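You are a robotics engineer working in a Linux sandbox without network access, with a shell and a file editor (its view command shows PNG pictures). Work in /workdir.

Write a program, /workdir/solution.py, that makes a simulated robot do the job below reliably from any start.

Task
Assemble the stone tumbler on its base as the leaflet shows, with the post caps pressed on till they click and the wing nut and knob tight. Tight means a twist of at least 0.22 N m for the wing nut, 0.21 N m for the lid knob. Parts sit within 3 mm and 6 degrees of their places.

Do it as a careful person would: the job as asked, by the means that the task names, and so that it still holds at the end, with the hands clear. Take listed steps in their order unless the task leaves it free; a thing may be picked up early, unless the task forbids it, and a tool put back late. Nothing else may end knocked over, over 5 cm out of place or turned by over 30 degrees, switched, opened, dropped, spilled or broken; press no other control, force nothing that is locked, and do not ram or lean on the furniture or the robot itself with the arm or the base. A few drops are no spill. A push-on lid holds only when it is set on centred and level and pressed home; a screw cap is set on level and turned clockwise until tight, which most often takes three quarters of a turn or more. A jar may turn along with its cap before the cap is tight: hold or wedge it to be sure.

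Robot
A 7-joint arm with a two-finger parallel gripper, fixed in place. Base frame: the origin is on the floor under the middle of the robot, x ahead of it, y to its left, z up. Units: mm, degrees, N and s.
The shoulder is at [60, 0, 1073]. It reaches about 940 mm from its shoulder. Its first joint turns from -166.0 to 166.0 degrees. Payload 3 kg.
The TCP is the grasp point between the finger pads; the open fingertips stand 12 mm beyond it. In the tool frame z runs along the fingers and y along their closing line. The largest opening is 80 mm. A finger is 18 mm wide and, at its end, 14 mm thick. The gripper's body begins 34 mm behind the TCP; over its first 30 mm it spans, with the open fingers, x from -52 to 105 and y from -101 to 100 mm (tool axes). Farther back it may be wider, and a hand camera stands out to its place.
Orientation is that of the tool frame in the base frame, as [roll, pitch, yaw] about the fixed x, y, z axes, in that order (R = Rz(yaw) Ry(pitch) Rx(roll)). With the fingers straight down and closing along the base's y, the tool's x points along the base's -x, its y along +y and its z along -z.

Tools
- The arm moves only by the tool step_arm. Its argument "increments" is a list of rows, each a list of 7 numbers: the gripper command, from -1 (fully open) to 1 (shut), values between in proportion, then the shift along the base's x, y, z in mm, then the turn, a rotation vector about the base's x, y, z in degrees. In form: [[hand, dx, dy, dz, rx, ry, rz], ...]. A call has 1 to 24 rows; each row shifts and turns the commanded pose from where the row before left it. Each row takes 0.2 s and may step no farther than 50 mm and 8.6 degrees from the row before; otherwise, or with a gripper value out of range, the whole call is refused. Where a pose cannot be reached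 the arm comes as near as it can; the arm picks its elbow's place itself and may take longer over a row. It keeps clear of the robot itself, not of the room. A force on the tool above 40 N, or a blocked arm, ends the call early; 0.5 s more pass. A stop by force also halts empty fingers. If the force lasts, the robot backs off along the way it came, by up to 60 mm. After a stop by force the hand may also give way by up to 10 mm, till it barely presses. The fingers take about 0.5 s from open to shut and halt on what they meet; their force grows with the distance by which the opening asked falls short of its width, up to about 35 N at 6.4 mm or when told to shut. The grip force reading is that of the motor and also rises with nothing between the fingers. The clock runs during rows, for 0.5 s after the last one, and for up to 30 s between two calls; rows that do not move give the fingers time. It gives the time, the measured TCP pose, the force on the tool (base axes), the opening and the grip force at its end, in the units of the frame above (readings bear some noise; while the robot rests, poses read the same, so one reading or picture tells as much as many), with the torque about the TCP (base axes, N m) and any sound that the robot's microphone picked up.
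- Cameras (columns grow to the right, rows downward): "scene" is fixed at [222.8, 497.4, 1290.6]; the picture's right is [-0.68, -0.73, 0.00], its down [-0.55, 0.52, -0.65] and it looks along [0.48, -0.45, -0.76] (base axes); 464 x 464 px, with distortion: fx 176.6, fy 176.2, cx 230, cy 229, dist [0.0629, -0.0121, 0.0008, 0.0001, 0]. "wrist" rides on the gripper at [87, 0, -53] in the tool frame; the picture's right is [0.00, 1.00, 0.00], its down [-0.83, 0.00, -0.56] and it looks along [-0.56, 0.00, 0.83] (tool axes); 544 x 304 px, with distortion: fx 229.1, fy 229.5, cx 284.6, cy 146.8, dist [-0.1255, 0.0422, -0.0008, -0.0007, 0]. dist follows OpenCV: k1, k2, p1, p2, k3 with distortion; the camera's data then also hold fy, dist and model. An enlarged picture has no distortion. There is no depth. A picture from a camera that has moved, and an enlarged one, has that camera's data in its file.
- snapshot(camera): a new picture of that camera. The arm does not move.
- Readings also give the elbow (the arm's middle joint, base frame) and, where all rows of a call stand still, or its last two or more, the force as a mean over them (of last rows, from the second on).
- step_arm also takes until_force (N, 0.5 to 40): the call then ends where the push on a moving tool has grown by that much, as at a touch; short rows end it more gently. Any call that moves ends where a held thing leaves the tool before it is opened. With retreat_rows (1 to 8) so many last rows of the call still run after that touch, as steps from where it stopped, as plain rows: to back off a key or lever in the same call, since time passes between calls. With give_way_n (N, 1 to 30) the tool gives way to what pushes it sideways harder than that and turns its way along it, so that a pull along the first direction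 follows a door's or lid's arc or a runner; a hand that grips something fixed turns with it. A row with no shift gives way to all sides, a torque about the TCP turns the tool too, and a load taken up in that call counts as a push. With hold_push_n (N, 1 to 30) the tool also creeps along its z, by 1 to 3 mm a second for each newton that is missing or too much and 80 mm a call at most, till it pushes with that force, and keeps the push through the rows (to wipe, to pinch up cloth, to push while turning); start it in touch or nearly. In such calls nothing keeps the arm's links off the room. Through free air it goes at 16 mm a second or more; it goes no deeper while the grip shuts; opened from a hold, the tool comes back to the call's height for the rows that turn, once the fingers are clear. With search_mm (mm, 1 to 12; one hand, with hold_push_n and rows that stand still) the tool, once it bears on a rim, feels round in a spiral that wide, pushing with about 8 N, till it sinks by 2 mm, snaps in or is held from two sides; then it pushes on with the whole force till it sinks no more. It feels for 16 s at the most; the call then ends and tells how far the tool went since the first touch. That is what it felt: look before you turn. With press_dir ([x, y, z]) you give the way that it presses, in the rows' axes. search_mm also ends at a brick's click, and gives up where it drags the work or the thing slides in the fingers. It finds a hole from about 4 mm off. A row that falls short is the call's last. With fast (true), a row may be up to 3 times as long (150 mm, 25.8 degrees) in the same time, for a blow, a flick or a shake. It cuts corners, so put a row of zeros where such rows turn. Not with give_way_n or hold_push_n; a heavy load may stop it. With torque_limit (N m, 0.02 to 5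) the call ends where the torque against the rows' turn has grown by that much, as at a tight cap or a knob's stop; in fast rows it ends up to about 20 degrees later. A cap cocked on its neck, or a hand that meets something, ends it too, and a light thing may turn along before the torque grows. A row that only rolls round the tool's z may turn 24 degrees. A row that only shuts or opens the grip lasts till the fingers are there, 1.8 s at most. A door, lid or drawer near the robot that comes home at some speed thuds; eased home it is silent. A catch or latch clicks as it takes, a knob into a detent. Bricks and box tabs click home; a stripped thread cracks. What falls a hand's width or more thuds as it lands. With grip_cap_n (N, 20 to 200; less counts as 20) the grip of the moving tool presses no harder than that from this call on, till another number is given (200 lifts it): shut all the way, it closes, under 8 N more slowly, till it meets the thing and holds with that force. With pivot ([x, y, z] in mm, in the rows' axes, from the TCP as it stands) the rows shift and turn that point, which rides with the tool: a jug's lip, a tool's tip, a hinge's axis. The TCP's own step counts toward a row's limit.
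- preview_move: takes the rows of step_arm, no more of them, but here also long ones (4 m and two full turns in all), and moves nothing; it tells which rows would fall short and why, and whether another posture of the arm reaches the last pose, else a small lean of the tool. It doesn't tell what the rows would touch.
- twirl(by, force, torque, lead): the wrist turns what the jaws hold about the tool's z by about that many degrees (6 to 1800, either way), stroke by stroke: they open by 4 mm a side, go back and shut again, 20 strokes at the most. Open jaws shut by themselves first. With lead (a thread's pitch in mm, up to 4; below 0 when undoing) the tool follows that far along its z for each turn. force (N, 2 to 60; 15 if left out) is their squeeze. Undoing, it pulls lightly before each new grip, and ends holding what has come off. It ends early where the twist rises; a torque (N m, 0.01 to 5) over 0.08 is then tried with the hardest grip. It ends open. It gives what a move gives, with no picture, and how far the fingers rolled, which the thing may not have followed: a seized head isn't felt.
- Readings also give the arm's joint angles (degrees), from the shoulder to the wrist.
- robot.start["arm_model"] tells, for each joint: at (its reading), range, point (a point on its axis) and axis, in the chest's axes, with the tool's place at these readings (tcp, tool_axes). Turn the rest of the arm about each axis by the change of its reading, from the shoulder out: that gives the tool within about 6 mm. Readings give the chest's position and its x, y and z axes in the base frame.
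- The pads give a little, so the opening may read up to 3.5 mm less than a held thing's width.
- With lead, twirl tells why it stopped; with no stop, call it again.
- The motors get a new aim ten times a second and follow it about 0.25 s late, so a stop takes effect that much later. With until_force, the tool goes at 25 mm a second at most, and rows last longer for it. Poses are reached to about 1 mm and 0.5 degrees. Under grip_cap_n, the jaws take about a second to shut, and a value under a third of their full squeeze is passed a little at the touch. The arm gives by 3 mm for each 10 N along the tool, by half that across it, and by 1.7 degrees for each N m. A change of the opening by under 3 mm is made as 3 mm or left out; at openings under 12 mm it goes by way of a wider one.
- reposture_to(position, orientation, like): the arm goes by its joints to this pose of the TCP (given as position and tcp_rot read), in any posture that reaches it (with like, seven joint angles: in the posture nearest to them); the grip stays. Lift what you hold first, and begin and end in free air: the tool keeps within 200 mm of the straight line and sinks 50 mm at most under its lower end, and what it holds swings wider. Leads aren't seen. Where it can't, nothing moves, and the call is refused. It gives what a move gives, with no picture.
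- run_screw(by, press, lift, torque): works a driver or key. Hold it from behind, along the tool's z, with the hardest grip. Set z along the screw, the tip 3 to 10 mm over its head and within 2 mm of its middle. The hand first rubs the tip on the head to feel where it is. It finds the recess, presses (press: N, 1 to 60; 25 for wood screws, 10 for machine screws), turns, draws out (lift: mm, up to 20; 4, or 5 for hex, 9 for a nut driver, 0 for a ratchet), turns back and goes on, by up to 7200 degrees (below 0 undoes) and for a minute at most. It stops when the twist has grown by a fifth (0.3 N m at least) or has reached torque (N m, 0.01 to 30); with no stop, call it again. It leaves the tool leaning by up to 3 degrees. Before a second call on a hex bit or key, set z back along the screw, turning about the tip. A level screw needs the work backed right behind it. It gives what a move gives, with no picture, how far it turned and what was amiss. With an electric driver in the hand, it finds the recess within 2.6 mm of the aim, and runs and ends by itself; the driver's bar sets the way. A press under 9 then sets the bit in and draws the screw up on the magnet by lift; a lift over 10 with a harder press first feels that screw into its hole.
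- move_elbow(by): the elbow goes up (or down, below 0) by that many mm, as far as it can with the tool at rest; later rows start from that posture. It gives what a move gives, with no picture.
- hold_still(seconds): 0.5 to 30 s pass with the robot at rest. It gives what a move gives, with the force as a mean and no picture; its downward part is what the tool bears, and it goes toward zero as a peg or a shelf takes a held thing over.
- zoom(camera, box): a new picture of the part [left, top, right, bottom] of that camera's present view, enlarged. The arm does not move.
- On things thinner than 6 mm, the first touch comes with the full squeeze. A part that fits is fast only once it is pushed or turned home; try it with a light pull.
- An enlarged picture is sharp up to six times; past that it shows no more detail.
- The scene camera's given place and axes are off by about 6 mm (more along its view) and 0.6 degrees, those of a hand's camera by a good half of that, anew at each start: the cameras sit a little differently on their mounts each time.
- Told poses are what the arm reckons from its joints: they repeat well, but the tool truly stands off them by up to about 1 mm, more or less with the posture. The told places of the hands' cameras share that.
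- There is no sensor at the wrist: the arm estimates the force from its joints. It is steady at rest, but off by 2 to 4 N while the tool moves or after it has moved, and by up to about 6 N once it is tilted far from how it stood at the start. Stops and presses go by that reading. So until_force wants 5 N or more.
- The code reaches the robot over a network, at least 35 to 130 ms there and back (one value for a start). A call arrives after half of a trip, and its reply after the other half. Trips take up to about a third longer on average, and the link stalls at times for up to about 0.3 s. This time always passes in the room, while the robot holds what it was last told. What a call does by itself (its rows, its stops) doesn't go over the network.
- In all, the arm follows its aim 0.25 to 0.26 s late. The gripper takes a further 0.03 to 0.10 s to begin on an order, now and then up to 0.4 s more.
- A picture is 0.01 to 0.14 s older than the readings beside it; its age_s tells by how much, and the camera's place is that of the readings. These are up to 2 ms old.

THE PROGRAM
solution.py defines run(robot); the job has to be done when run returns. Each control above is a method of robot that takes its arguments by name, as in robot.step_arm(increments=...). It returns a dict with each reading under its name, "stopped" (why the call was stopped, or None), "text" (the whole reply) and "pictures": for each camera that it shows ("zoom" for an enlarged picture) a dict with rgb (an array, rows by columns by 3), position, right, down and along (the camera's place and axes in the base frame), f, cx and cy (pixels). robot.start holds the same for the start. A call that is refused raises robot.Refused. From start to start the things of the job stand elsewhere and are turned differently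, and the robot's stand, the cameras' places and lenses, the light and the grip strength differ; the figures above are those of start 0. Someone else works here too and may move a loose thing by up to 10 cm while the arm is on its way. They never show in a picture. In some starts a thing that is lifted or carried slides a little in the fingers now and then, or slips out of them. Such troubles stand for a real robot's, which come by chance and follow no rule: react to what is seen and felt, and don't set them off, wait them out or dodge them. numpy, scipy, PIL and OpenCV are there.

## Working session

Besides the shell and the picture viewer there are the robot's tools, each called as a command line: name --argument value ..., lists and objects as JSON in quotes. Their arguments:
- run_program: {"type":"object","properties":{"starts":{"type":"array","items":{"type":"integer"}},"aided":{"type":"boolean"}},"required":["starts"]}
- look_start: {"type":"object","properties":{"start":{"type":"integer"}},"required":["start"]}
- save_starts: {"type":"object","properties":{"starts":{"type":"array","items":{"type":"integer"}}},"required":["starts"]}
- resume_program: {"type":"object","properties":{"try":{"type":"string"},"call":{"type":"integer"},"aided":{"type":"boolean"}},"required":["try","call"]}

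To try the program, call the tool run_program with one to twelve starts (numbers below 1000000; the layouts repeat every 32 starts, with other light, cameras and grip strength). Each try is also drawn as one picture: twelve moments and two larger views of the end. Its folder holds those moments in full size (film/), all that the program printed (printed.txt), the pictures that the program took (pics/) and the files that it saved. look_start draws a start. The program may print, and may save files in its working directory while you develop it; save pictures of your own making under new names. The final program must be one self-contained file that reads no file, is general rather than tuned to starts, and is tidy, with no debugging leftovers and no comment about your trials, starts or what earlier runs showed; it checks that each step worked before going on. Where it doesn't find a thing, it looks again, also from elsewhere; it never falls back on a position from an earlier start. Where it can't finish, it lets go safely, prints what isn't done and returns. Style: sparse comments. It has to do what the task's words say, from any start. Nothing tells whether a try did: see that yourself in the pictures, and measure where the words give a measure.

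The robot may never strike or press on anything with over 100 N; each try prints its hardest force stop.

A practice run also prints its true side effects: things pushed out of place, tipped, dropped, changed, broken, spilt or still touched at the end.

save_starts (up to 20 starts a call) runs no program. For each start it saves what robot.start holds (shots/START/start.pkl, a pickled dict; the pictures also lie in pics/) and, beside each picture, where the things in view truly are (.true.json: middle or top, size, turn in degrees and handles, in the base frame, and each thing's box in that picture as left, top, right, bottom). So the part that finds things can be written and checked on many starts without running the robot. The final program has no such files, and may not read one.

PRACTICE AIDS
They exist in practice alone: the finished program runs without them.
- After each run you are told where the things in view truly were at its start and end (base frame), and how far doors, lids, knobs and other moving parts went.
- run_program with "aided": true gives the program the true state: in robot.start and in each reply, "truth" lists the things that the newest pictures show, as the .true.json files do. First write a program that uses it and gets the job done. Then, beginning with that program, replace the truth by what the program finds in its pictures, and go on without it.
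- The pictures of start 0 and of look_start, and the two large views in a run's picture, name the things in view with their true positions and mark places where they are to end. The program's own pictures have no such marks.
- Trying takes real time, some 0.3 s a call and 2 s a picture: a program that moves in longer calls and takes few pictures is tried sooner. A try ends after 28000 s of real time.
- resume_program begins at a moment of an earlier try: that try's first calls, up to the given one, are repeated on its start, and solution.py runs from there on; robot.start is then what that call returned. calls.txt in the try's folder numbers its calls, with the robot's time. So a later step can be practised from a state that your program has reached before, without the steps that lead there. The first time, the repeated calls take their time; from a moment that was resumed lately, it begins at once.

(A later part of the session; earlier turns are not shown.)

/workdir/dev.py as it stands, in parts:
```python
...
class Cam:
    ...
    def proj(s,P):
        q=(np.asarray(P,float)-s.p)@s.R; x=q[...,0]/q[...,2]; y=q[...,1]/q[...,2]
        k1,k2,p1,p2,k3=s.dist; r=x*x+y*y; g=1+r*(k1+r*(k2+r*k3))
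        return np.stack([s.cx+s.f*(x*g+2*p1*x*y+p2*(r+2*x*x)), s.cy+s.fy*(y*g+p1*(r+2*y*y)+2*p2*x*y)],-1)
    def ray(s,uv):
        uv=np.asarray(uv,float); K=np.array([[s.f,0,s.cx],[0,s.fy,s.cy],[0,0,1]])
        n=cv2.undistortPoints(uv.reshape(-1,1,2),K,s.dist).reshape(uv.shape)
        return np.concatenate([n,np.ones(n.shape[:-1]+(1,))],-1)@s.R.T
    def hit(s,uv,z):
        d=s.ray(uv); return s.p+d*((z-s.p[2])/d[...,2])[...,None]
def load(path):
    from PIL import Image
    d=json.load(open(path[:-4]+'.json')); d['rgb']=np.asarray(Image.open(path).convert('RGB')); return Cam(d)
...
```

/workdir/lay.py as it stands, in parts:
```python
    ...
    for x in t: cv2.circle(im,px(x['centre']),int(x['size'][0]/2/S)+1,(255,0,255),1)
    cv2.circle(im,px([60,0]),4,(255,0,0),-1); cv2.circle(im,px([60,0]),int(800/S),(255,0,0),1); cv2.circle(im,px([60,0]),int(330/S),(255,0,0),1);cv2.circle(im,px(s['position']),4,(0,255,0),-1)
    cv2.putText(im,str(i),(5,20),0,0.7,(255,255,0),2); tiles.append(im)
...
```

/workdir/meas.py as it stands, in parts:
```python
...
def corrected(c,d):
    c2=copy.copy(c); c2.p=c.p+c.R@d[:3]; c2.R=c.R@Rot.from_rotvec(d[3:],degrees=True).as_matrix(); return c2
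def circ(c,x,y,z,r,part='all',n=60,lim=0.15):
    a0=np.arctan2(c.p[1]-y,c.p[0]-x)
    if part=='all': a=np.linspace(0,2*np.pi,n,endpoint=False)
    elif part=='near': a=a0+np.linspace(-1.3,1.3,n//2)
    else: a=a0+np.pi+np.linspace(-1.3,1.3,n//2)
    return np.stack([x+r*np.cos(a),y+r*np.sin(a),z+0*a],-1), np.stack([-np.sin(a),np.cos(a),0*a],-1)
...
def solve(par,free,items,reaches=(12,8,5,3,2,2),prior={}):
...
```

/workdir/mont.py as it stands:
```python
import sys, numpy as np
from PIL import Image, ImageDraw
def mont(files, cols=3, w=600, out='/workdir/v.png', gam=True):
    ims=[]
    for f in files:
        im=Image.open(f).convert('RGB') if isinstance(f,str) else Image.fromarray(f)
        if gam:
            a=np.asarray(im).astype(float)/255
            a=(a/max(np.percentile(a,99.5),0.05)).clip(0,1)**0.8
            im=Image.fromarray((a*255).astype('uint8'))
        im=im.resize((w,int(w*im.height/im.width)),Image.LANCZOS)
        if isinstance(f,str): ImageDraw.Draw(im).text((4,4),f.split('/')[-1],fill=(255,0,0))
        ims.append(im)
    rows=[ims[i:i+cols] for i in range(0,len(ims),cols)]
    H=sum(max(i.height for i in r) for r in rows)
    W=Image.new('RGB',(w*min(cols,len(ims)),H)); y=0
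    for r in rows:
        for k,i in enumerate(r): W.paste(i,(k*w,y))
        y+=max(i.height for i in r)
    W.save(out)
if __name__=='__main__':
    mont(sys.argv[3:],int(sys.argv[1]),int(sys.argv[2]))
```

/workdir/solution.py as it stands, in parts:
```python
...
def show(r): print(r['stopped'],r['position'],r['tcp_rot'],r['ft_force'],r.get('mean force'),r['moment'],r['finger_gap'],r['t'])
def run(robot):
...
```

View /workdir/v.png

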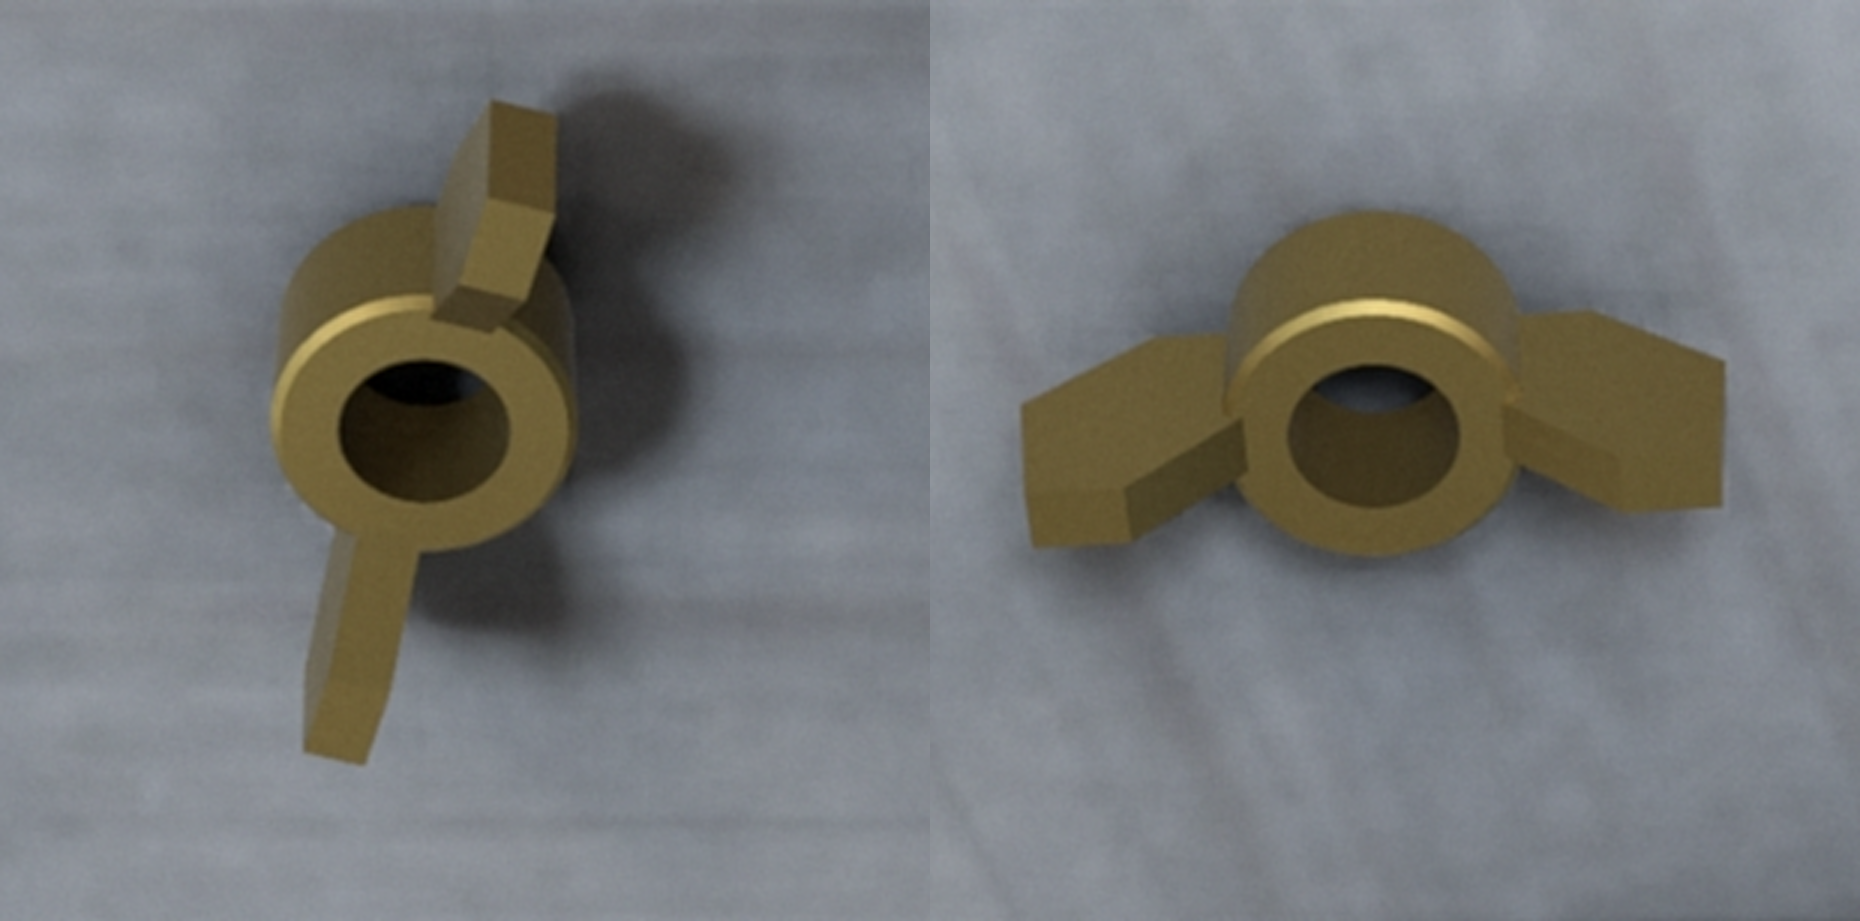

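View /workdir/v1.png

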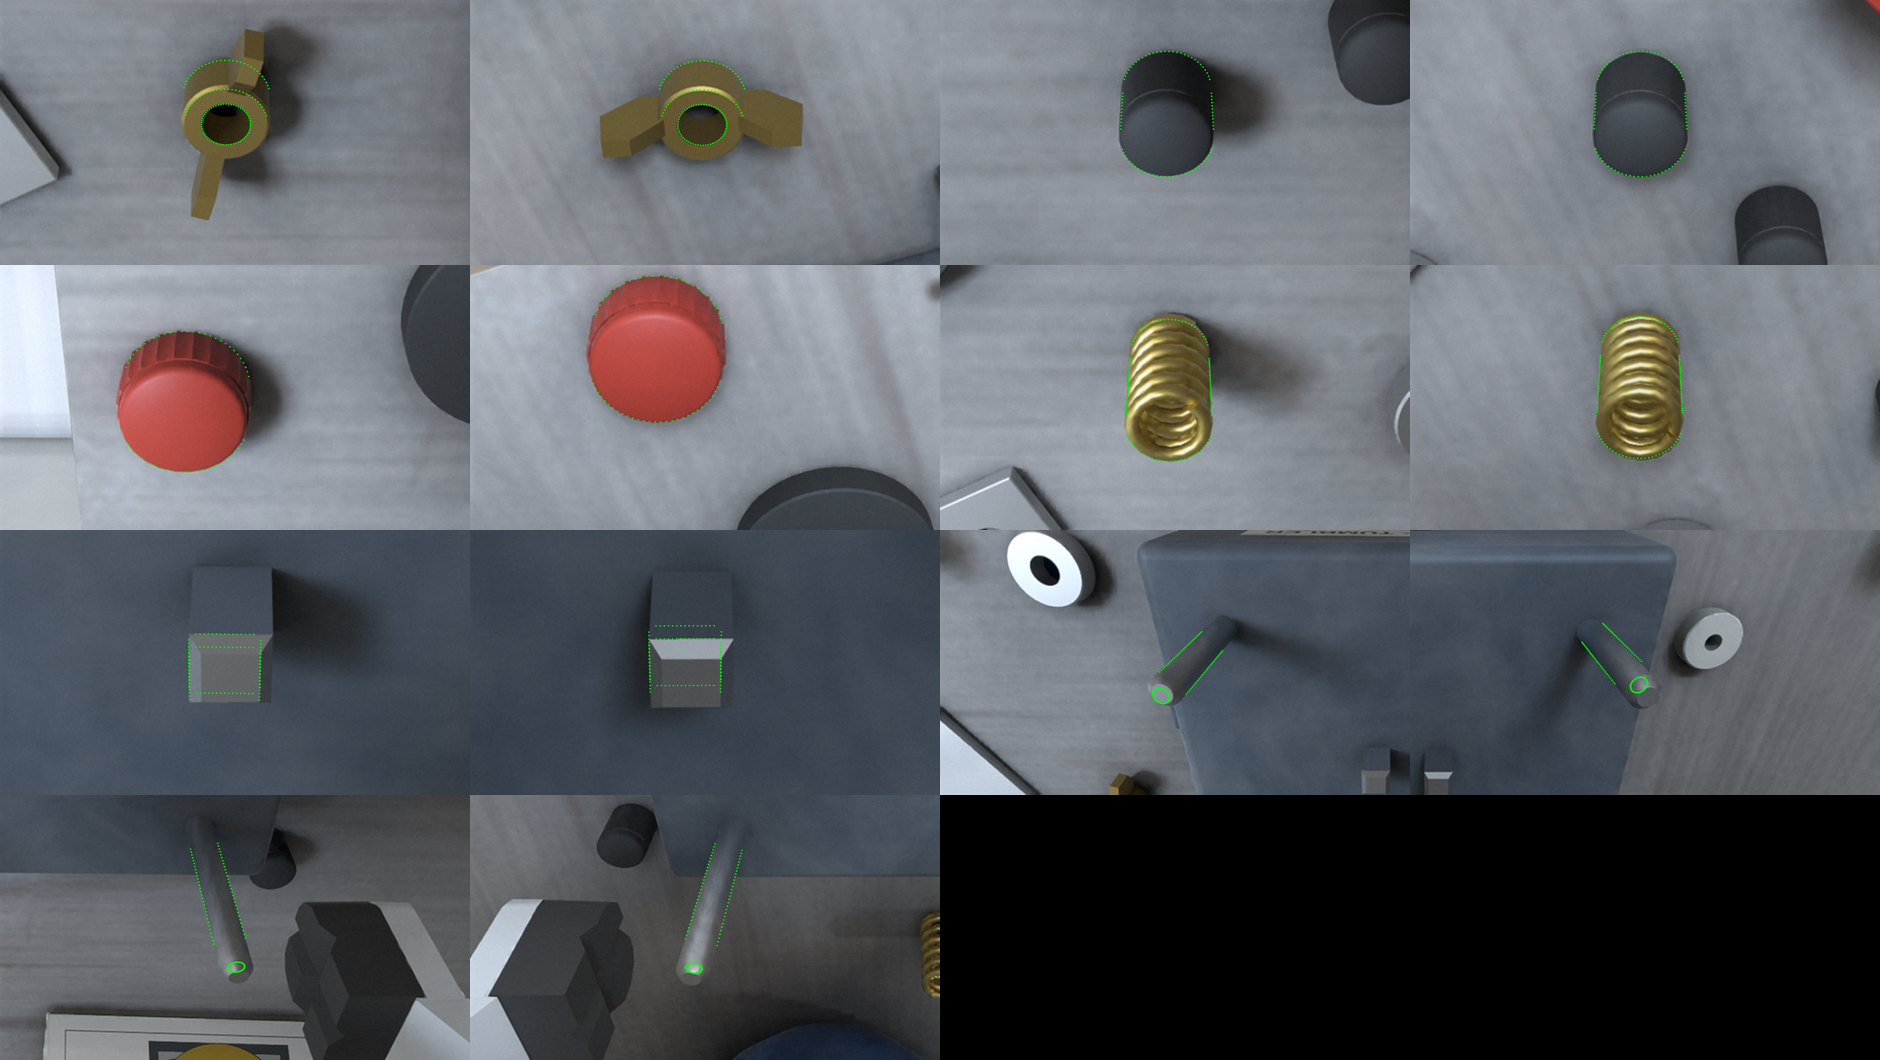

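```bash
cd /workdir; cat > m6.py <<'EOF'
from meas import *
from mont import mont
L=lambda n,r=4:load(f'runs/{r:03d}_start0/pics/{n:03d}_zoom.png')
d=np.array([1.3,3.41,-2.17,.39,0,0])
def tri(obs,k):
    A=np.zeros((3,3));b=np.zeros(3);rs=[]
    for n,(u,v) in obs:
        c=corrected(L(n,5),d); r=c.ray(np.array([(u+.5)*k-.5,(v+.5)*k-.5])); r/=np.linalg.norm(r); M=np.eye(3)-np.outer(r,r); A+=M;b+=M@c.p; rs.append((M,c.p))
    X=np.linalg.solve(A,b); return X.round(2),[round(np.linalg.norm(M@(X-p)),2) for M,p in rs]
k=544/500
print(tri([(18,(237,174)),(23,(252,177))],k),tri([(19,(254,193)),(24,(235,195))],k))
print(tri([(17,(245,157.5)),(22,(235,162.5))],k))
c=corrected(L(17,5),d)
for z in (795,796): print(c.hit((np.array([(215,132),(276,132),(276,183),(214,183)])+.5)*k-.5,z).round(2))
c=corrected(L(59),d); a=np.radians(-16); ex=np.array([np.cos(a),np.sin(a),0]); ey=np.array([-np.sin(a),np.cos(a),0]); O=np.array([654.27,91.06,730])
for (u,v),s in [((1593,311),-2),((1724,361),-2),((1721,506),2),((1622,511),2),((1620,457),-2),((1504,403),-2),((1521,316),-2),((1155,338),-2),((1021,406),-2),((1033,548),2),((1131,541),2),((1125,486),-2),((1243,419),-2)]:
    r=c.ray(np.array([(u-930-1)/3+120,(v-1)/3])); t=((O+ey*s-c.p)@ey)/(r@ey); X=c.p+t*r-O; print((X@ex).round(1),X[2].round(1))
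# bowl profile, base outline
c=load('runs/002_start0/pics/003_zoom.png'); c2=corrected(L(74),d); ims=[]
for c,X in ((c2,np.array([634,496.5,730])),(c,np.array([634,498,730.]))):
    if c is not c2:
        c.cx+=0; 
        p=dict(tx=0,ty=0,tz=0,rx=0,ry=0,rz=0); solve(p,['tx','ty','tz'],[(c,lambda p,c:[circ(c,634,498,805,73.7),circ(c,634,498,770,15)])],(10,6,3,2)); c=corrected(c,np.array(list(p.values())))
    im=cv2.resize(c.rgb,None,fx=3,fy=3,interpolation=cv2.INTER_CUBIC); im=((im/255)**.6*255).astype('uint8')
    for r,z in ((74,75),(73.5,65),(72,55),(69,45),(64,35),(57,25),(48,15),(36,0)):
        for u in c.proj(circ(c,X[0],X[1],X[2]+z,r,'near',80)[0])*3+1: cv2.circle(im,(int(u[0]),int(u[1])),1,(255,0,0),-1)
    u=(c.proj(X+[0,0,50])*3).astype(int); ims.append(im[max(u[1]-400,0):u[1]+400,max(u[0]-450,0):u[0]+450])
mont(ims,2,900,gam=False)
EOF
python3 m6.py
```

```text
(array([547.83, 174.62, 832.78]), [np.float64(0.06), np.float64(0.06)]) (array([647.45, 273.68, 833.15]), [np.float64(0.07), np.float64(0.07)])
(array([597.67, 224.21, 798.1 ]), [np.float64(0.12), np.float64(0.12)])
[[596.22 220.7  795.  ]
 [596.16 227.61 795.  ]
 [603.27 227.7  795.  ]
 [603.33 220.51 795.  ]]
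[[595.55 220.73 796.  ]
 [595.49 227.6  796.  ]
 [602.55 227.69 796.  ]
 [602.61 220.54 796.  ]]
-13.9 1.8
-21.7 8.6
-20.7 18.5
-14.7 18.4
-14.8 18.6
-8.0 11.9
-9.3 1.9
14.0 1.9
22.0 9.0
21.0 18.8
15.1 18.7
15.0 18.6
8.1 12.0
med 0.11602546473297787 {'tx': -0.87, 'ty': -2.44, 'tz': 11.32}
```

View /workdir/v.png

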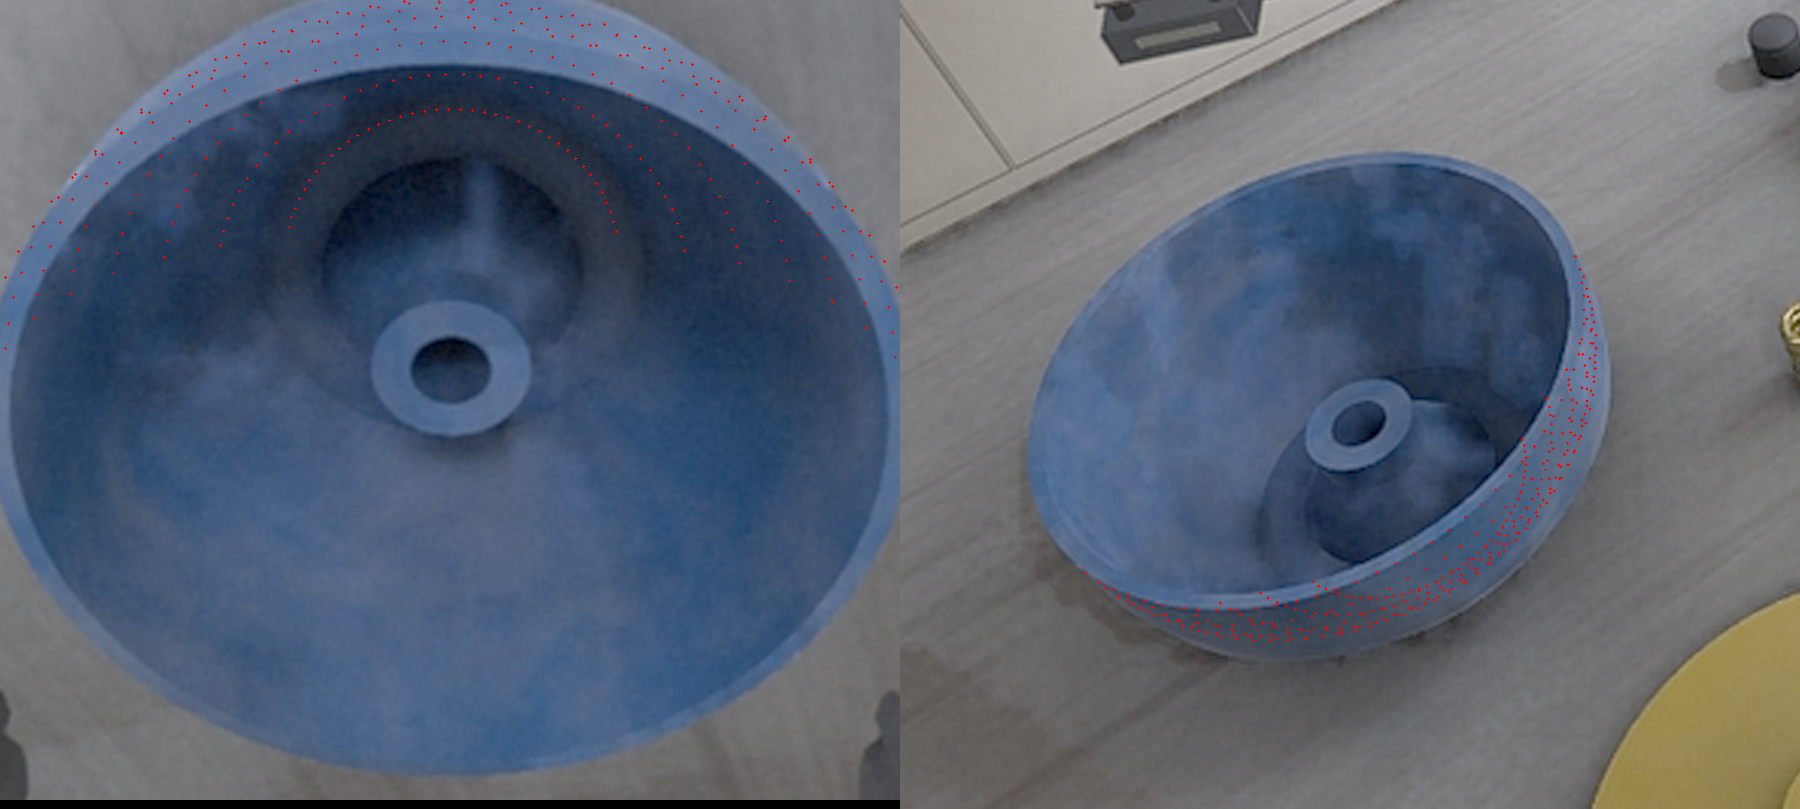

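```bash
cd /workdir
cat > p1_geom.py <<'EOF'
"""Assembles the stone tumbler: finds the parts by their outlines and stacks them in the leaflet's order."""
from functools import cached_property
from itertools import product

import cv2
import numpy as np
from scipy.optimize import least_squares
from scipy.spatial import ConvexHull
from scipy.spatial.transform import Rotation

TABLE = 730.0
SHOULDER = np.array([60.0, 0.0, 1073.0])


class Trouble(Exception):
    """A step did not work."""


# ---------------------------------------------------------------- poses (4 x 4; mm, degrees)

def twist(move=(0, 0, 0), turn=(0, 0, 0)):
    pose = np.eye(4)
    pose[:3, :3] = Rotation.from_rotvec(turn, degrees=True).as_matrix()
    pose[:3, 3] = move
    return pose


def untwist(pose):
    return np.r_[pose[:3, 3], Rotation.from_matrix(pose[:3, :3]).as_rotvec(degrees=True)]


def frame(x=0.0, y=0.0, z=0.0, yaw=0.0):
    return twist((x, y, z), (0, 0, yaw))


def apply(pose, points):
    return np.asarray(points, float) @ pose[:3, :3].T + pose[:3, 3]


def inv(pose):
    return np.linalg.inv(pose)


def unit(v):
    return v / np.maximum(np.linalg.norm(v, axis=-1, keepdims=True), 1e-9)


def wrap(angle, period=360.0):
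    return (angle + period / 2) % period - period / 2


def heading(v):
    return np.degrees(np.arctan2(v[1], v[0]))


def azimuth(point):
    return heading(np.asarray(point)[:2] - SHOULDER[:2])


def lean_of(pose):
    return np.degrees(np.arccos(np.clip(pose[2, 2], -1, 1)))


def apart(a, b):
    return np.linalg.norm(a[:2, 3] - b[:2, 3])


def span(reach, step):
    return np.arange(-int(reach / step), int(reach / step) + 1) * float(step)


DOWN = np.diag([-1.0, 1.0, -1.0, 1.0])


def hand_pose(point, yaw, tilt=0.0):
    """Fingers down; at yaw 0 the camera is on the -x side, and a positive tilt raises it."""
    return frame(*point, yaw) @ DOWN @ twist(turn=(0, tilt, 0))


def yaw_of(tool):
    q = Rotation.from_matrix((tool @ DOWN)[:3, :3]).as_quat()
    return wrap(2 * np.degrees(np.arctan2(q[2], q[3])))


# ---------------------------------------------------------------- shapes

class Lathe:
    """A solid of revolution; the profile runs anticlockwise in (r, z)."""

    def __init__(self, profile, at=(0, 0), creases=True):
        self.profile = np.array(profile, float)
        self.at = np.r_[at, 0.0]
        self.run = np.roll(self.profile, -1, 0) - self.profile
        self.normal = unit(self.run[:, ::-1] * (1, -1))
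        self.sharp = creases & ((self.normal * np.roll(self.normal, 1, 0)).sum(1) < 0.85)
        size = (self.profile.max(0) * 10 + 12).astype(int)
        mask = np.zeros(size[::-1], np.uint8)
        cv2.fillPoly(mask, [np.round(self.profile * 10 + (0, 5)).astype(np.int32)], 1)
        self.mask = cv2.erode(mask, np.ones((5, 5))) > 0

    def contains(self, points):
        p = points - self.at
        col = np.minimum(np.hypot(p[..., 0], p[..., 1]) * 10 + 0.5, self.mask.shape[1] - 1)
        row = np.clip(p[..., 2] * 10 + 5.5, 0, self.mask.shape[0] - 1)
        return self.mask[row.astype(int), col.astype(int)]

    def edges(self, eye, step):
        eye = eye - self.at
        rho, toward = np.hypot(eye[0], eye[1]) + 1e-6, np.arctan2(eye[1], eye[0])
        for i, ((r, z), (dr, dz), (nr, nz)) in enumerate(zip(self.profile, self.run, self.normal)):
            if r > 0:
                a = np.linspace(0, 2 * np.pi, max(12, int(2 * np.pi * r / step)), endpoint=False)
                front = [n[0] * (rho * np.cos(a - toward) - r) + n[1] * (eye[2] - z) > 0
                         for n in self.normal[[i - 1, i]]]
                a = a[front[0] | front[1] if self.sharp[i] else front[0] ^ front[1]]
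                yield (self.at + np.c_[r * np.cos(a), r * np.sin(a), z + 0 * a],
                       np.c_[-np.sin(a), np.cos(a), 0 * a])
            if nr > 0.05 and abs(r + nz / nr * (z - eye[2])) < rho:
                side = np.arccos((r + nz / nr * (z - eye[2])) / rho)
                for a in (toward - side, toward + side):
                    out = np.array([np.cos(a), np.sin(a), 0])
                    start = self.at + r * out + (0, 0, z)
                    yield along(start, start + dr * out + (0, 0, dz), step)


class Hull:
    """The convex hull of some points."""

    def __init__(self, points):
        hull = ConvexHull(points)
        self.planes = np.unique(hull.equations.round(4), axis=0)
        self.lines = []
        for f, others in enumerate(hull.neighbors):
            for k, g in enumerate(others):
                normals = hull.equations[[f, g], :3]
                if f < g and normals[0] @ normals[1] < 0.9999:
                    self.lines.append((*hull.points[np.delete(hull.simplices[f], k)], normals))

    def contains(self, points):
        return (points @ self.planes[:, :3].T + self.planes[:, 3]).max(-1) < -0.15

    def edges(self, eye, step):
        for a, b, normals in self.lines:
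            front = normals @ (eye - a) > 0
            if front[0] != front[1] or (front[0] and normals[0] @ normals[1] < 0.92):
                yield along(a, b, step)


class Opening:
    """Something cut out of a solid; only its rim is drawn."""

    def __init__(self, solid, rim):
        self.contains, self.rim = solid.contains, np.array(rim, float)

    def edges(self, eye, step):
        for a, b in zip(self.rim, np.roll(self.rim, 1, 0)):
            yield along(a, b, min(step, np.linalg.norm(b - a)))


def along(a, b, step):
    n = int(np.linalg.norm(b - a) / step + 0.5)
    return a + (np.arange(n)[:, None] + 0.5) / max(n, 1) * (b - a), np.tile(unit(b - a), (n, 1))


class Shape:
    def __init__(self, solids, openings=()):
        self.solids, self.openings = solids, openings

    def contains(self, points):
        inside = np.any([s.contains(points) for s in self.solids], 0)
        for opening in self.openings:
            inside &= ~opening.contains(points)
        return inside

    def edges(self, eye, step):
        pieces = [e for s in (*self.solids, *self.openings) for e in s.edges(eye, step)]
        return np.vstack([p for p, _ in pieces]), np.vstack([t for _, t in pieces])


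def square(half, z):
    return [(half, half, z), (-half, half, z), (-half, -half, z), (half, -half, z)]


def circle(r, z, at=(0, 0), n=16):
    a = np.arange(n) * 2 * np.pi / n
    return np.c_[at[0] + r * np.cos(a), at[1] + r * np.sin(a), z + 0 * a]


def box(xs, ys, zs):
    return Hull(list(product(xs, ys, zs)))


def ring(outer, inner, height, bevel=0.7):
    return Lathe([(inner, 0), (outer - bevel, 0), (outer, bevel), (outer, height - bevel),
                  (outer - bevel, height), (inner, height)])


def rounded_block(half, height, r):
    arc = np.radians([0, 22.5, 45, 67.5, 90])
    ball = [(np.cos(a) * np.cos(b), np.sin(a) * np.cos(b), np.sin(b)) for a in arc for b in arc]
    corner = np.array(ball) * r + (half - r, half - r, height / 2 - r)
    return Hull(np.vstack([corner * s for s in product((1, -1), repeat=3)]) + (0, 0, height / 2))


POSTS = [p[:2] for p in square(50, 0)]
POST_TOP, SHAFT_TOP, ROD_TOP, THREAD_TOP = 103.0, 68.0, 129.0, 72.0
WING = [(8, 2), (14, 2), (22, 9), (21, 18.8), (15, 18.8), (8, 12)]
ROD = [(0, 4), (6.8, 4), (6.8, 51), (4.8, 53), (4.8, 70.5), (2.4, 72.5), (2.4, 114), (2.5, 114),
       (2.5, 127.5), (1.4, ROD_TOP), (0, ROD_TOP)]

SHAPES = {
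    'base': Shape([rounded_block(75, 50, 5), Hull(square(5, 50) + square(5, 65) + square(3.5, SHAFT_TOP))] +
                  [Lathe([(0, 50), (4, 50), (4, 100), (2.5, POST_TOP), (0, POST_TOP)], p) for p in POSTS]),
    'spring': Shape([Lathe([(6.3, 0.5), (8.2, 0.5), (9, 2), (9, 32), (8.2, 33.5), (6.3, 33.5)], creases=False)]),
    'coupling': Shape([Hull(square(13.85, 0) + square(13.85, 32.9))],
                      [Opening(Hull(square(5.9, -1) + square(5.9, 34)), square(5.6, 33))]),
    'platform': Shape([Hull(square(65.9, 0) + square(65.9, 4)), Lathe(ROD)],
                      [Opening(Lathe([(0, 0), (5.3, 0), (5.3, 5), (0, 5)], p), circle(5.1, 4, p)) for p in POSTS]),
    'cap': Shape([Lathe([(0, 0), (8.9, 0), (8.9, 17), (8.2, 18.8), (6.5, 20), (0, 20)], creases=False)]),
    'cushion': Shape([ring(27, 7.65, 10)]),
    'bowl': Shape([Lathe([(7.4, 0), (40, 0), (58, 14), (69, 32), (73.6, 52), (73.6, 75), (69.7, 75), (69.7, 52),
                          (65, 33), (55, 17), (38, 4), (27, 4), (15, 40), (7.4, 40)])]),
    'spacer': Shape([ring(14, 5.5, 10)]),
    'nut': Shape([ring(9.6, 5.25, 12)] + [Hull([(s * r, y, z) for r, z in WING for y in (-2, 2)]) for s in (1, -1)]),
    'lid': Shape([Lathe([(3.4, 0), (69, 0), (69, 6), (75, 6), (75, 10), (18, 10), (18, 28), (3.4, 28)])]),
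    'washer': Shape([ring(12, 3.5, 10)]),
    'knob': Shape([Lathe([(0, 0), (15.5, 0), (15.5, 11), (15, 15.3), (14.2, 17), (12.5, 18), (0, 18)], creases=False)]),
}


def finger_shape(gap):
    solids = []
    for s in (1, -1):
        y = gap / 2
        solids.append(box((-9.5, 9.5), (s * (y - 0.5), s * (y + 15)), (-7, 12.7)))
        solids.append(Hull([(x, s * (y + dy), z) for x in (-11, 11) for dy, z in
                            ((6, -6), (16, -5), (27, -24), (27, -42), (8, -42), (9, -24))]))
    return Shape(solids)
EOF
cat > p2_vision.py <<'EOF'


# ---------------------------------------------------------------- pictures

class View:
    """A picture with its camera; `hidden_by` lists the (shape, pose) pairs that ride with the camera."""

    def __init__(self, picture, mount=np.eye(4), hidden_by=()):
        u, _, v = np.linalg.svd(np.c_[picture['right'], picture['down'], picture['along']])
        self.told = np.r_[np.c_[u @ v, picture['position']], [[0, 0, 0, 1]]]
        self.pose = self.told @ mount
        self.focal = np.array([picture['f'], picture.get('fy', picture['f'])])
        self.centre = np.array([picture['cx'], picture['cy']])
        self.dist = np.array(picture.get('dist', np.zeros(5)), float)
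        self.rgb = np.asarray(picture['rgb'])
        self.size = np.array(self.rgb.shape[1::-1])
        self.hidden_by = list(hidden_by)

    @property
    def eye(self):
        return self.pose[:3, 3]

    def project(self, points):
        q = (points - self.eye) @ self.pose[:3, :3]
        xy = q[..., :2] / np.maximum(q[..., 2:], 1e-3)
        if self.dist.any():
            k1, k2, p1, p2, k3 = self.dist
            x, y = np.clip(xy[..., 0], -2.5, 2.5), np.clip(xy[..., 1], -2.5, 2.5)
            r = x * x + y * y
            gain = 1 + r * (k1 + r * (k2 + r * k3))
            xy = np.where((r < 5)[..., None], np.stack([x * gain + 2 * p1 * x * y + p2 * (r + 2 * x * x),
                                                        y * gain + p1 * (r + 2 * y * y) + 2 * p2 * x * y], -1), 99)
        return self.centre + self.focal * xy

    def within(self, uv, margin=3):
        return ((uv >= margin) & (uv < self.size - 1 - margin)).all(-1)

    def scale(self, point):
        """Pixels per mm at that point."""
        return self.focal[0] / max((point - self.eye) @ self.pose[:3, 2], 20)

    @cached_property
    def tones(self):
        """Log brightness, red against green, and green against blue."""
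        r, g, b = cv2.split(np.log(cv2.GaussianBlur(self.rgb.astype(np.float32), (0, 0), 0.8) + 8))
        return cv2.merge([(r + g + b) / 3, r - g, g - b])


def sample(image, uv):
    uv = uv.astype(np.float32)
    return cv2.remap(image, uv[..., 0], uv[..., 1], cv2.INTER_LINEAR, borderMode=cv2.BORDER_REPLICATE)


def slopes(tones, blur=0.0):
    """Gradients as complex numbers, in units of what bare surfaces show."""
    if blur > 0.3:
        tones = cv2.GaussianBlur(tones, (0, 0), blur)
    g = cv2.Scharr(tones, cv2.CV_32F, 1, 0) + 1j * cv2.Scharr(tones, cv2.CV_32F, 0, 1)
    size = np.linalg.norm(g[::3, ::3], axis=-1)
    return g / (2.5 * np.median(size[size > 0]) + 0.01)


def edge_field(tones, blur=0.0):
    """Edge direction as a doubled angle, of length 0 (no edge) to 1."""
    g = slopes(tones, blur)
    return (g * g).sum(-1) / ((np.abs(g) ** 2).sum(-1) + 1)


RAY_STEPS = np.r_[0.5, 1, 1.6, 2.3, np.arange(3, 30, 1.5), np.arange(30, 150, 3)]


def in_sight(points, eye, blockers):
    rays = points[:, None] + unit(eye - points)[:, None] * RAY_STEPS[:, None]
    seen = np.ones(len(points), bool)
    for shape, pose in blockers:
        seen[seen] = ~shape.contains(apply(inv(pose), rays[seen])).any(1)
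    return seen


def outline(shape, pose, view, blockers=(), count=300):
    """Points and directions (base frame) of the edges that this view should show."""
    eye = apply(inv(pose), view.eye)
    step = max(3.0 * len(shape.edges(eye, 3.0)[0]) / count, 1.5 / view.scale(pose[:3, 3]))
    points, tangents = shape.edges(eye, step)
    points, tangents = apply(pose, points), tangents @ pose[:3, :3].T
    keep = view.within(view.project(points))
    keep[keep] = in_sight(points[keep], view.eye, [(shape, pose), *view.hidden_by, *blockers])
    return points[keep], tangents[keep]


def best_match(shape, poses, views, blockers=(), step=1.0):
    """The pose whose outline lies best on the pictures' edges; the poses lie about `step` mm apart."""
    poses = np.array(poses)
    middle = poses[len(poses) // 2]
    scores, total = np.zeros(len(poses)), 1
    for view in views:
        points, tangents = outline(shape, middle, view, blockers, 200)
        if len(points) < 10:
            continue
        field = edge_field(view.tones, 0.45 * step * view.scale(points.mean(0)))
        field = cv2.merge([field.real, field.imag])
        ends = [apply(inv(middle), p) for p in (points, points + 0.1 * tangents)]
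        a, b = (view.project(p @ poses[:, :3, :3].transpose(0, 2, 1) + poses[:, None, :3, 3]) for p in ends)
        t, f = unit(b - a), sample(field, a)
        agree = f[..., 0] * (t[..., 1] ** 2 - t[..., 0] ** 2) - 2 * f[..., 1] * t[..., 0] * t[..., 1]
        scores += (agree * view.within(a)).sum(1)
        total += len(points)
    return poses[scores.argmax()], scores.max() / total


def edge_candidates(view, points, tangents, reach):
    """Edges across each outline point: their offsets (px), their strengths, and the outline's normals."""
    uv = view.project(points)
    t = unit(view.project(points + 0.1 * tangents) - uv)
    normals = t[:, ::-1] * (1, -1)
    s = span(reach + 1, 0.5)
    g = slopes(view.tones)
    line = uv[:, None] + s[:, None] * normals[:, None]
    across = sum(sample(part, line + k * t[:, None]) * normals[:, None, axis, None]
                 for axis, part in enumerate((g.real.copy(), g.imag.copy())) for k in (-2, 0, 2))
    size = np.linalg.norm(across, axis=-1) / 3
    a, b, c = size[:, :-2], size[:, 1:-1], size[:, 2:]
    offsets = s[1:-1] + 0.25 * np.clip((a - c) / np.minimum(a - 2 * b + c, -1e-6), -2, 2)
    return offsets, ((b > a) & (b >= c)) * b * b / (b * b + 1), normals


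class Fit:
    """Pulls a shape's outline onto the edges in some views.

    The pose may shift and turn in the axes of `about`, by roughly `freedom` (three mm, three degrees).
    `quality` is the share of the outline that then lies on an edge.
    """

    def __init__(self, shape, pose, views, freedom, about=None, blockers=(), reach=1.5, count=500):
        about = pose if about is None else about
        prior = np.diag(1 / np.maximum(freedom, 1e-4) ** 2)
        nudges = [about @ twist(e[:3], e[3:]) @ inv(about) for e in 0.01 * np.eye(6)]
        self.pose, self.quality, self.information, self.points = pose, 0.0, prior, 0
        x = np.zeros(6)
        for width in (reach, reach / 2, reach / 4):
            rows = []
            for view in views:
                points, tangents = outline(shape, self.pose, view, blockers, count)
                if len(points) >= 10:
                    px = max(width * view.scale(points.mean(0)), 1.5)
                    offsets, strengths, normals = edge_candidates(view, points, tangents, 2 * px)
                    uv = view.project(points)
                    rates = np.array([((view.project(apply(n, points)) - uv) * normals).sum(1) for n in nudges]).T * 100
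                    rows.append((offsets, strengths, rates, px))
            if not rows:
                return
            dx = np.zeros(6)
            for shrink in np.repeat([0.7, 0.5, 0.35], 4):
                self.information, pull = prior.copy(), -prior @ x
                for offsets, strengths, rates, px in rows:
                    sigma = max(shrink * px, 0.7)
                    w = strengths * np.exp(-0.5 * ((offsets - (rates @ dx)[:, None]) / sigma) ** 2)
                    mass = w.sum(1)
                    weight = mass / (mass + 0.3) / (4 * sigma ** 2)
                    self.information += (rates.T * weight) @ rates
                    pull += (rates.T * weight) @ ((w * offsets).sum(1) / (mass + 1e-9))
                dx = np.linalg.solve(self.information, pull)
            x += dx
            self.pose = about @ twist(x[:3], x[3:]) @ inv(about) @ pose
        hits = np.concatenate([(s * np.exp(-0.5 * ((o - (r @ dx)[:, None]) / max(1.0, 0.6 * px)) ** 2)).max(1)
                               for o, s, r, px in rows])
        self.quality, self.points = hits.mean(), len(hits)
EOF
cat > p3_arm.py <<'EOF'


# ---------------------------------------------------------------- the arm

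YAW_RANGE = (-108.0, 198.0)


def unwound(yaw, point):
    """The yaw, counted so that the last joint stays within its travel at that point."""
    middle = azimuth(point) + np.mean(YAW_RANGE)
    return middle + wrap(yaw - middle)


def raised(pose, dz):
    return frame(z=dz) @ pose


class Arm:
    def __init__(self, robot):
        self.robot, self.grip, self.mount = robot, -1.0, np.eye(4)
        self.read(robot.start)
        self.aim = self.pose
        self.lens = robot.start['pictures']['wrist']
        self.bracket = inv(self.pose) @ View(self.lens).told

    def read(self, reply):
        self.reply = reply
        self.pose = twist(reply['position'], Rotation.from_euler('xyz', reply['tcp_rot'], degrees=True).as_rotvec(degrees=True))
        self.gap = reply['finger_gap']
        self.force = np.array(reply.get('mean force', reply['ft_force']))
        self.joints = np.array(reply['joint angles'])
        self.stopped = reply['stopped']
        return reply

    @property
    def point(self):
        return self.pose[:3, 3]

    def follow(self, poses, rest=1, **options):
        """Commands these poses, one per row. False if the arm stopped on the way."""
        poses = list(poses)
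        poses += [poses[-1] if poses else self.aim] * rest
        for first in range(0, len(poses), 24):
            rows = []
            for pose in poses[first:first + 24]:
                turn = untwist(pose @ inv(self.aim))[3:]
                rows.append([self.grip, *map(float, pose[:3, 3] - self.aim[:3, 3]), *map(float, turn)])
                self.aim = pose
            self.read(self.robot.step_arm(increments=rows, **options))
            if self.stopped:
                self.aim = self.pose
                return False
        return True

    def line(self, start, goal, step=35.0, turn_step=7.0):
        """Poses along a straight line, the yaw going the way that the last joint allows."""
        yaws = [unwound(yaw_of(p), p[:3, 3]) for p in (start, goal)]
        leans = [untwist(frame(yaw=-y) @ p @ DOWN)[3:] for y, p in zip(yaws, (start, goal))]
        turn = abs(yaws[1] - yaws[0]) + np.linalg.norm(leans[1] - leans[0])
        n = int(np.ceil(max(np.linalg.norm(goal[:3, 3] - start[:3, 3]) / step, turn / turn_step, 0.01)))
        shares = np.arange(1, n + 1) / n
        if n > 2 and step > 10:
            shares = np.r_[0.4 / n, shares[:-1], 1 - 0.4 / n, 1]
        return [frame(*((1 - s) * start[:3, 3] + s * goal[:3, 3]), (1 - s) * yaws[0] + s * yaws[1])
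                @ twist(turn=(1 - s) * leans[0] + s * leans[1]) @ DOWN for s in shares]

    def move(self, *goals, step=35.0, rest=2, **options):
        poses = []
        for goal in goals:
            poses += self.line(poses[-1] if poses else self.aim, goal, step)
        return self.follow(poses, rest, **options)

    def settle(self, goal, tolerance=0.25):
        """Takes out what friction leaves between the tool and the goal."""
        for _ in range(4):
            error = goal[:3, 3] - self.point
            turn = untwist(goal @ inv(self.pose))[3:]
            if np.linalg.norm(error[:2]) < tolerance and abs(error[2]) < 2 * tolerance and np.abs(turn).max() < 0.3:
                break
            aim = twist(turn=0.6 * turn) @ self.aim
            aim[:3, 3] = self.aim[:3, 3] + 0.8 * error
            if not self.move(aim, rest=1):
                break

    def open_to(self, gap, **options):
        self.grip = float(np.clip(1 - gap / 40, -1, 1))
        self.follow([], 3, **options)

    def camera(self, tool=None):
        return (self.pose if tool is None else tool) @ self.bracket @ self.mount

    def view(self, picture):
        view = View(picture, self.mount)
        view.tool = view.told @ inv(self.bracket)
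        view.hidden_by = [(finger_shape(self.gap), view.tool)]
        return view

    def snapshot(self):
        return self.view(self.robot.snapshot(camera='wrist')['pictures']['wrist'])

    def zoom(self, points):
        """An enlarged picture that holds these points."""
        view = View(self.lens)
        view.pose = self.camera()
        uv = np.clip(view.project(np.asarray(points)), 0, view.size)
        half = np.maximum((uv.max(0) - uv.min(0)) / 2, view.size / 12)
        middle = np.clip((uv.max(0) + uv.min(0)) / 2, half, view.size - half)
        reply = self.robot.zoom(camera='wrist', box=[float(v) for v in (*(middle - half), *(middle + half))])
        return self.view(reply['pictures']['zoom'])
EOF
cat > build.sh <<'EOF'
cd /workdir; cat p1_geom.py p2_vision.py p3_arm.py $(ls p[4-9]_*.py 2>/dev/null) > core.py
EOF
cat > dbg.py <<'EOF'
import json, numpy as np, cv2, pickle
from PIL import Image
from core import *
from mont import mont
def pic(path):
    d=json.load(open(path[:-4]+'.json')); d['rgb']=np.asarray(Image.open(path).convert('RGB')); return d
def draw(view,items,blockers=(),k=2,count=400):
    a=view.rgb/255; a=(a/max(np.percentile(a,99.5),.05)).clip(0,1)**.8
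    im=cv2.resize((a*255).astype('uint8'),None,fx=k,fy=k,interpolation=cv2.INTER_CUBIC)
    for shape,pose in items:
        P,_=outline(shape,pose,view,blockers,count)
        for u in view.project(P): cv2.circle(im,(int((u[0]*k+(k-1)/2)*8),int((u[1]*k+(k-1)/2)*8)),9,(0,255,0),-1,cv2.LINE_AA,3)
    return im
np.set_printoptions(precision=2,suppress=True,linewidth=160)
EOF
sh build.sh; cat > t1.py <<'EOF'
from dbg import *
import time
M=twist((1.3,3.41,-2.17),(.39,0,0))
L=lambda n,r=4:View(pic(f'runs/{r:03d}_start0/pics/{n:03d}_zoom.png'),M)
ims=[]
for name,ns,pose in [('base',[L(2),L(14)],frame(598,224,730,0)),('base',[L(17,5),L(18,5),L(23,5),L(24,5)],frame(598,224,730,0)),('platform',[L(22),L(24)],frame(648,-36,730,118)),('nut',[L(57)],frame(655,92,730,-16)),('spring',[L(32)],frame(524,30,730)),('spacer',[L(44)],frame(539,96,730)),('cap',[L(52)],frame(468,64,730)),('knob',[L(62)],frame(504,-116,730)),('coupling',[L(27)],frame(406,40,730,-154)),('lid',[L(67)],frame(447,454,730)),('bowl',[L(74)],frame(634,498,730))]:
    t=time.time(); S=SHAPES[name]
    p,s=best_match(S,[frame(x,y)@pose for x in span(5,.7) for y in span(5,.7)],ns,step=.7); t1=time.time()
    f=Fit(S,p,ns,(3,3,0,0,0,3),reach=.8)
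    print(name,untwist(p),round(s,2),untwist(f.pose),round(f.quality,2),f.points,round(t1-t,2),round(time.time()-t1,2))
    ims+=[draw(v,[(S,f.pose)]) for v in ns]
mont(ims,4,470,gam=False)
EOF
python3 t1.py
```

```text
base [597.3 223.3 730.    0.    0.    0. ] 0.56 [597.37 223.71 730.     0.     0.    -0.23] 0.62 847 0.2 0.4
base [598.  224.7 730.    0.    0.    0. ] 0.57 [597.83 224.49 730.    -0.    -0.    -0.08] 0.55 374 0.15 0.24
platform [647.3 -36.7 730.    0.    0.  118. ] 0.51 [647.26 -37.15 730.    -0.    -0.   118.  ] 0.57 477 0.07 0.13
nut [654.3  90.6 730.    0.    0.  -16. ] 0.77 [653.95  91.02 730.     0.     0.   -15.76] 0.78 428 0.03 0.07
spring [523.3  29.3 730.    0.    0.    0. ] 0.86 [523.    29.43 730.     0.    -0.     0.02] 0.7 418 0.03 0.03
spacer [538.3  94.6 730.    0.    0.    0. ] 0.53 [538.01  94.95 730.    -0.     0.     0.01] 0.59 491 0.03 0.04
cap [467.3  63.3 730.    0.    0.    0. ] 0.9 [467.39  62.94 730.     0.    -0.     0.02] 0.75 357 0.03 0.03
knob [ 502.6 -116.7  730.     0.     0.     0. ] 0.92 [ 502.07 -116.73  730.      0.     -0.     -0.  ] 0.6 410 0.03 0.04
coupling [ 404.6   39.3  730.    -0.    -0.  -154. ] 0.9 [ 404.72   39.25  730.     -0.      0.   -155.17] 0.65 501 0.03 0.05
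lid [446.3 452.6 730.    0.    0.    0. ] 0.88 [446.04 452.8  730.     0.     0.     0.06] 0.79 320 0.03 0.04
bowl [634.  496.6 730.    0.    0.    0. ] 0.68 [634.18 496.53 730.    -0.     0.     0.08] 0.55 434 0.04 0.05
```

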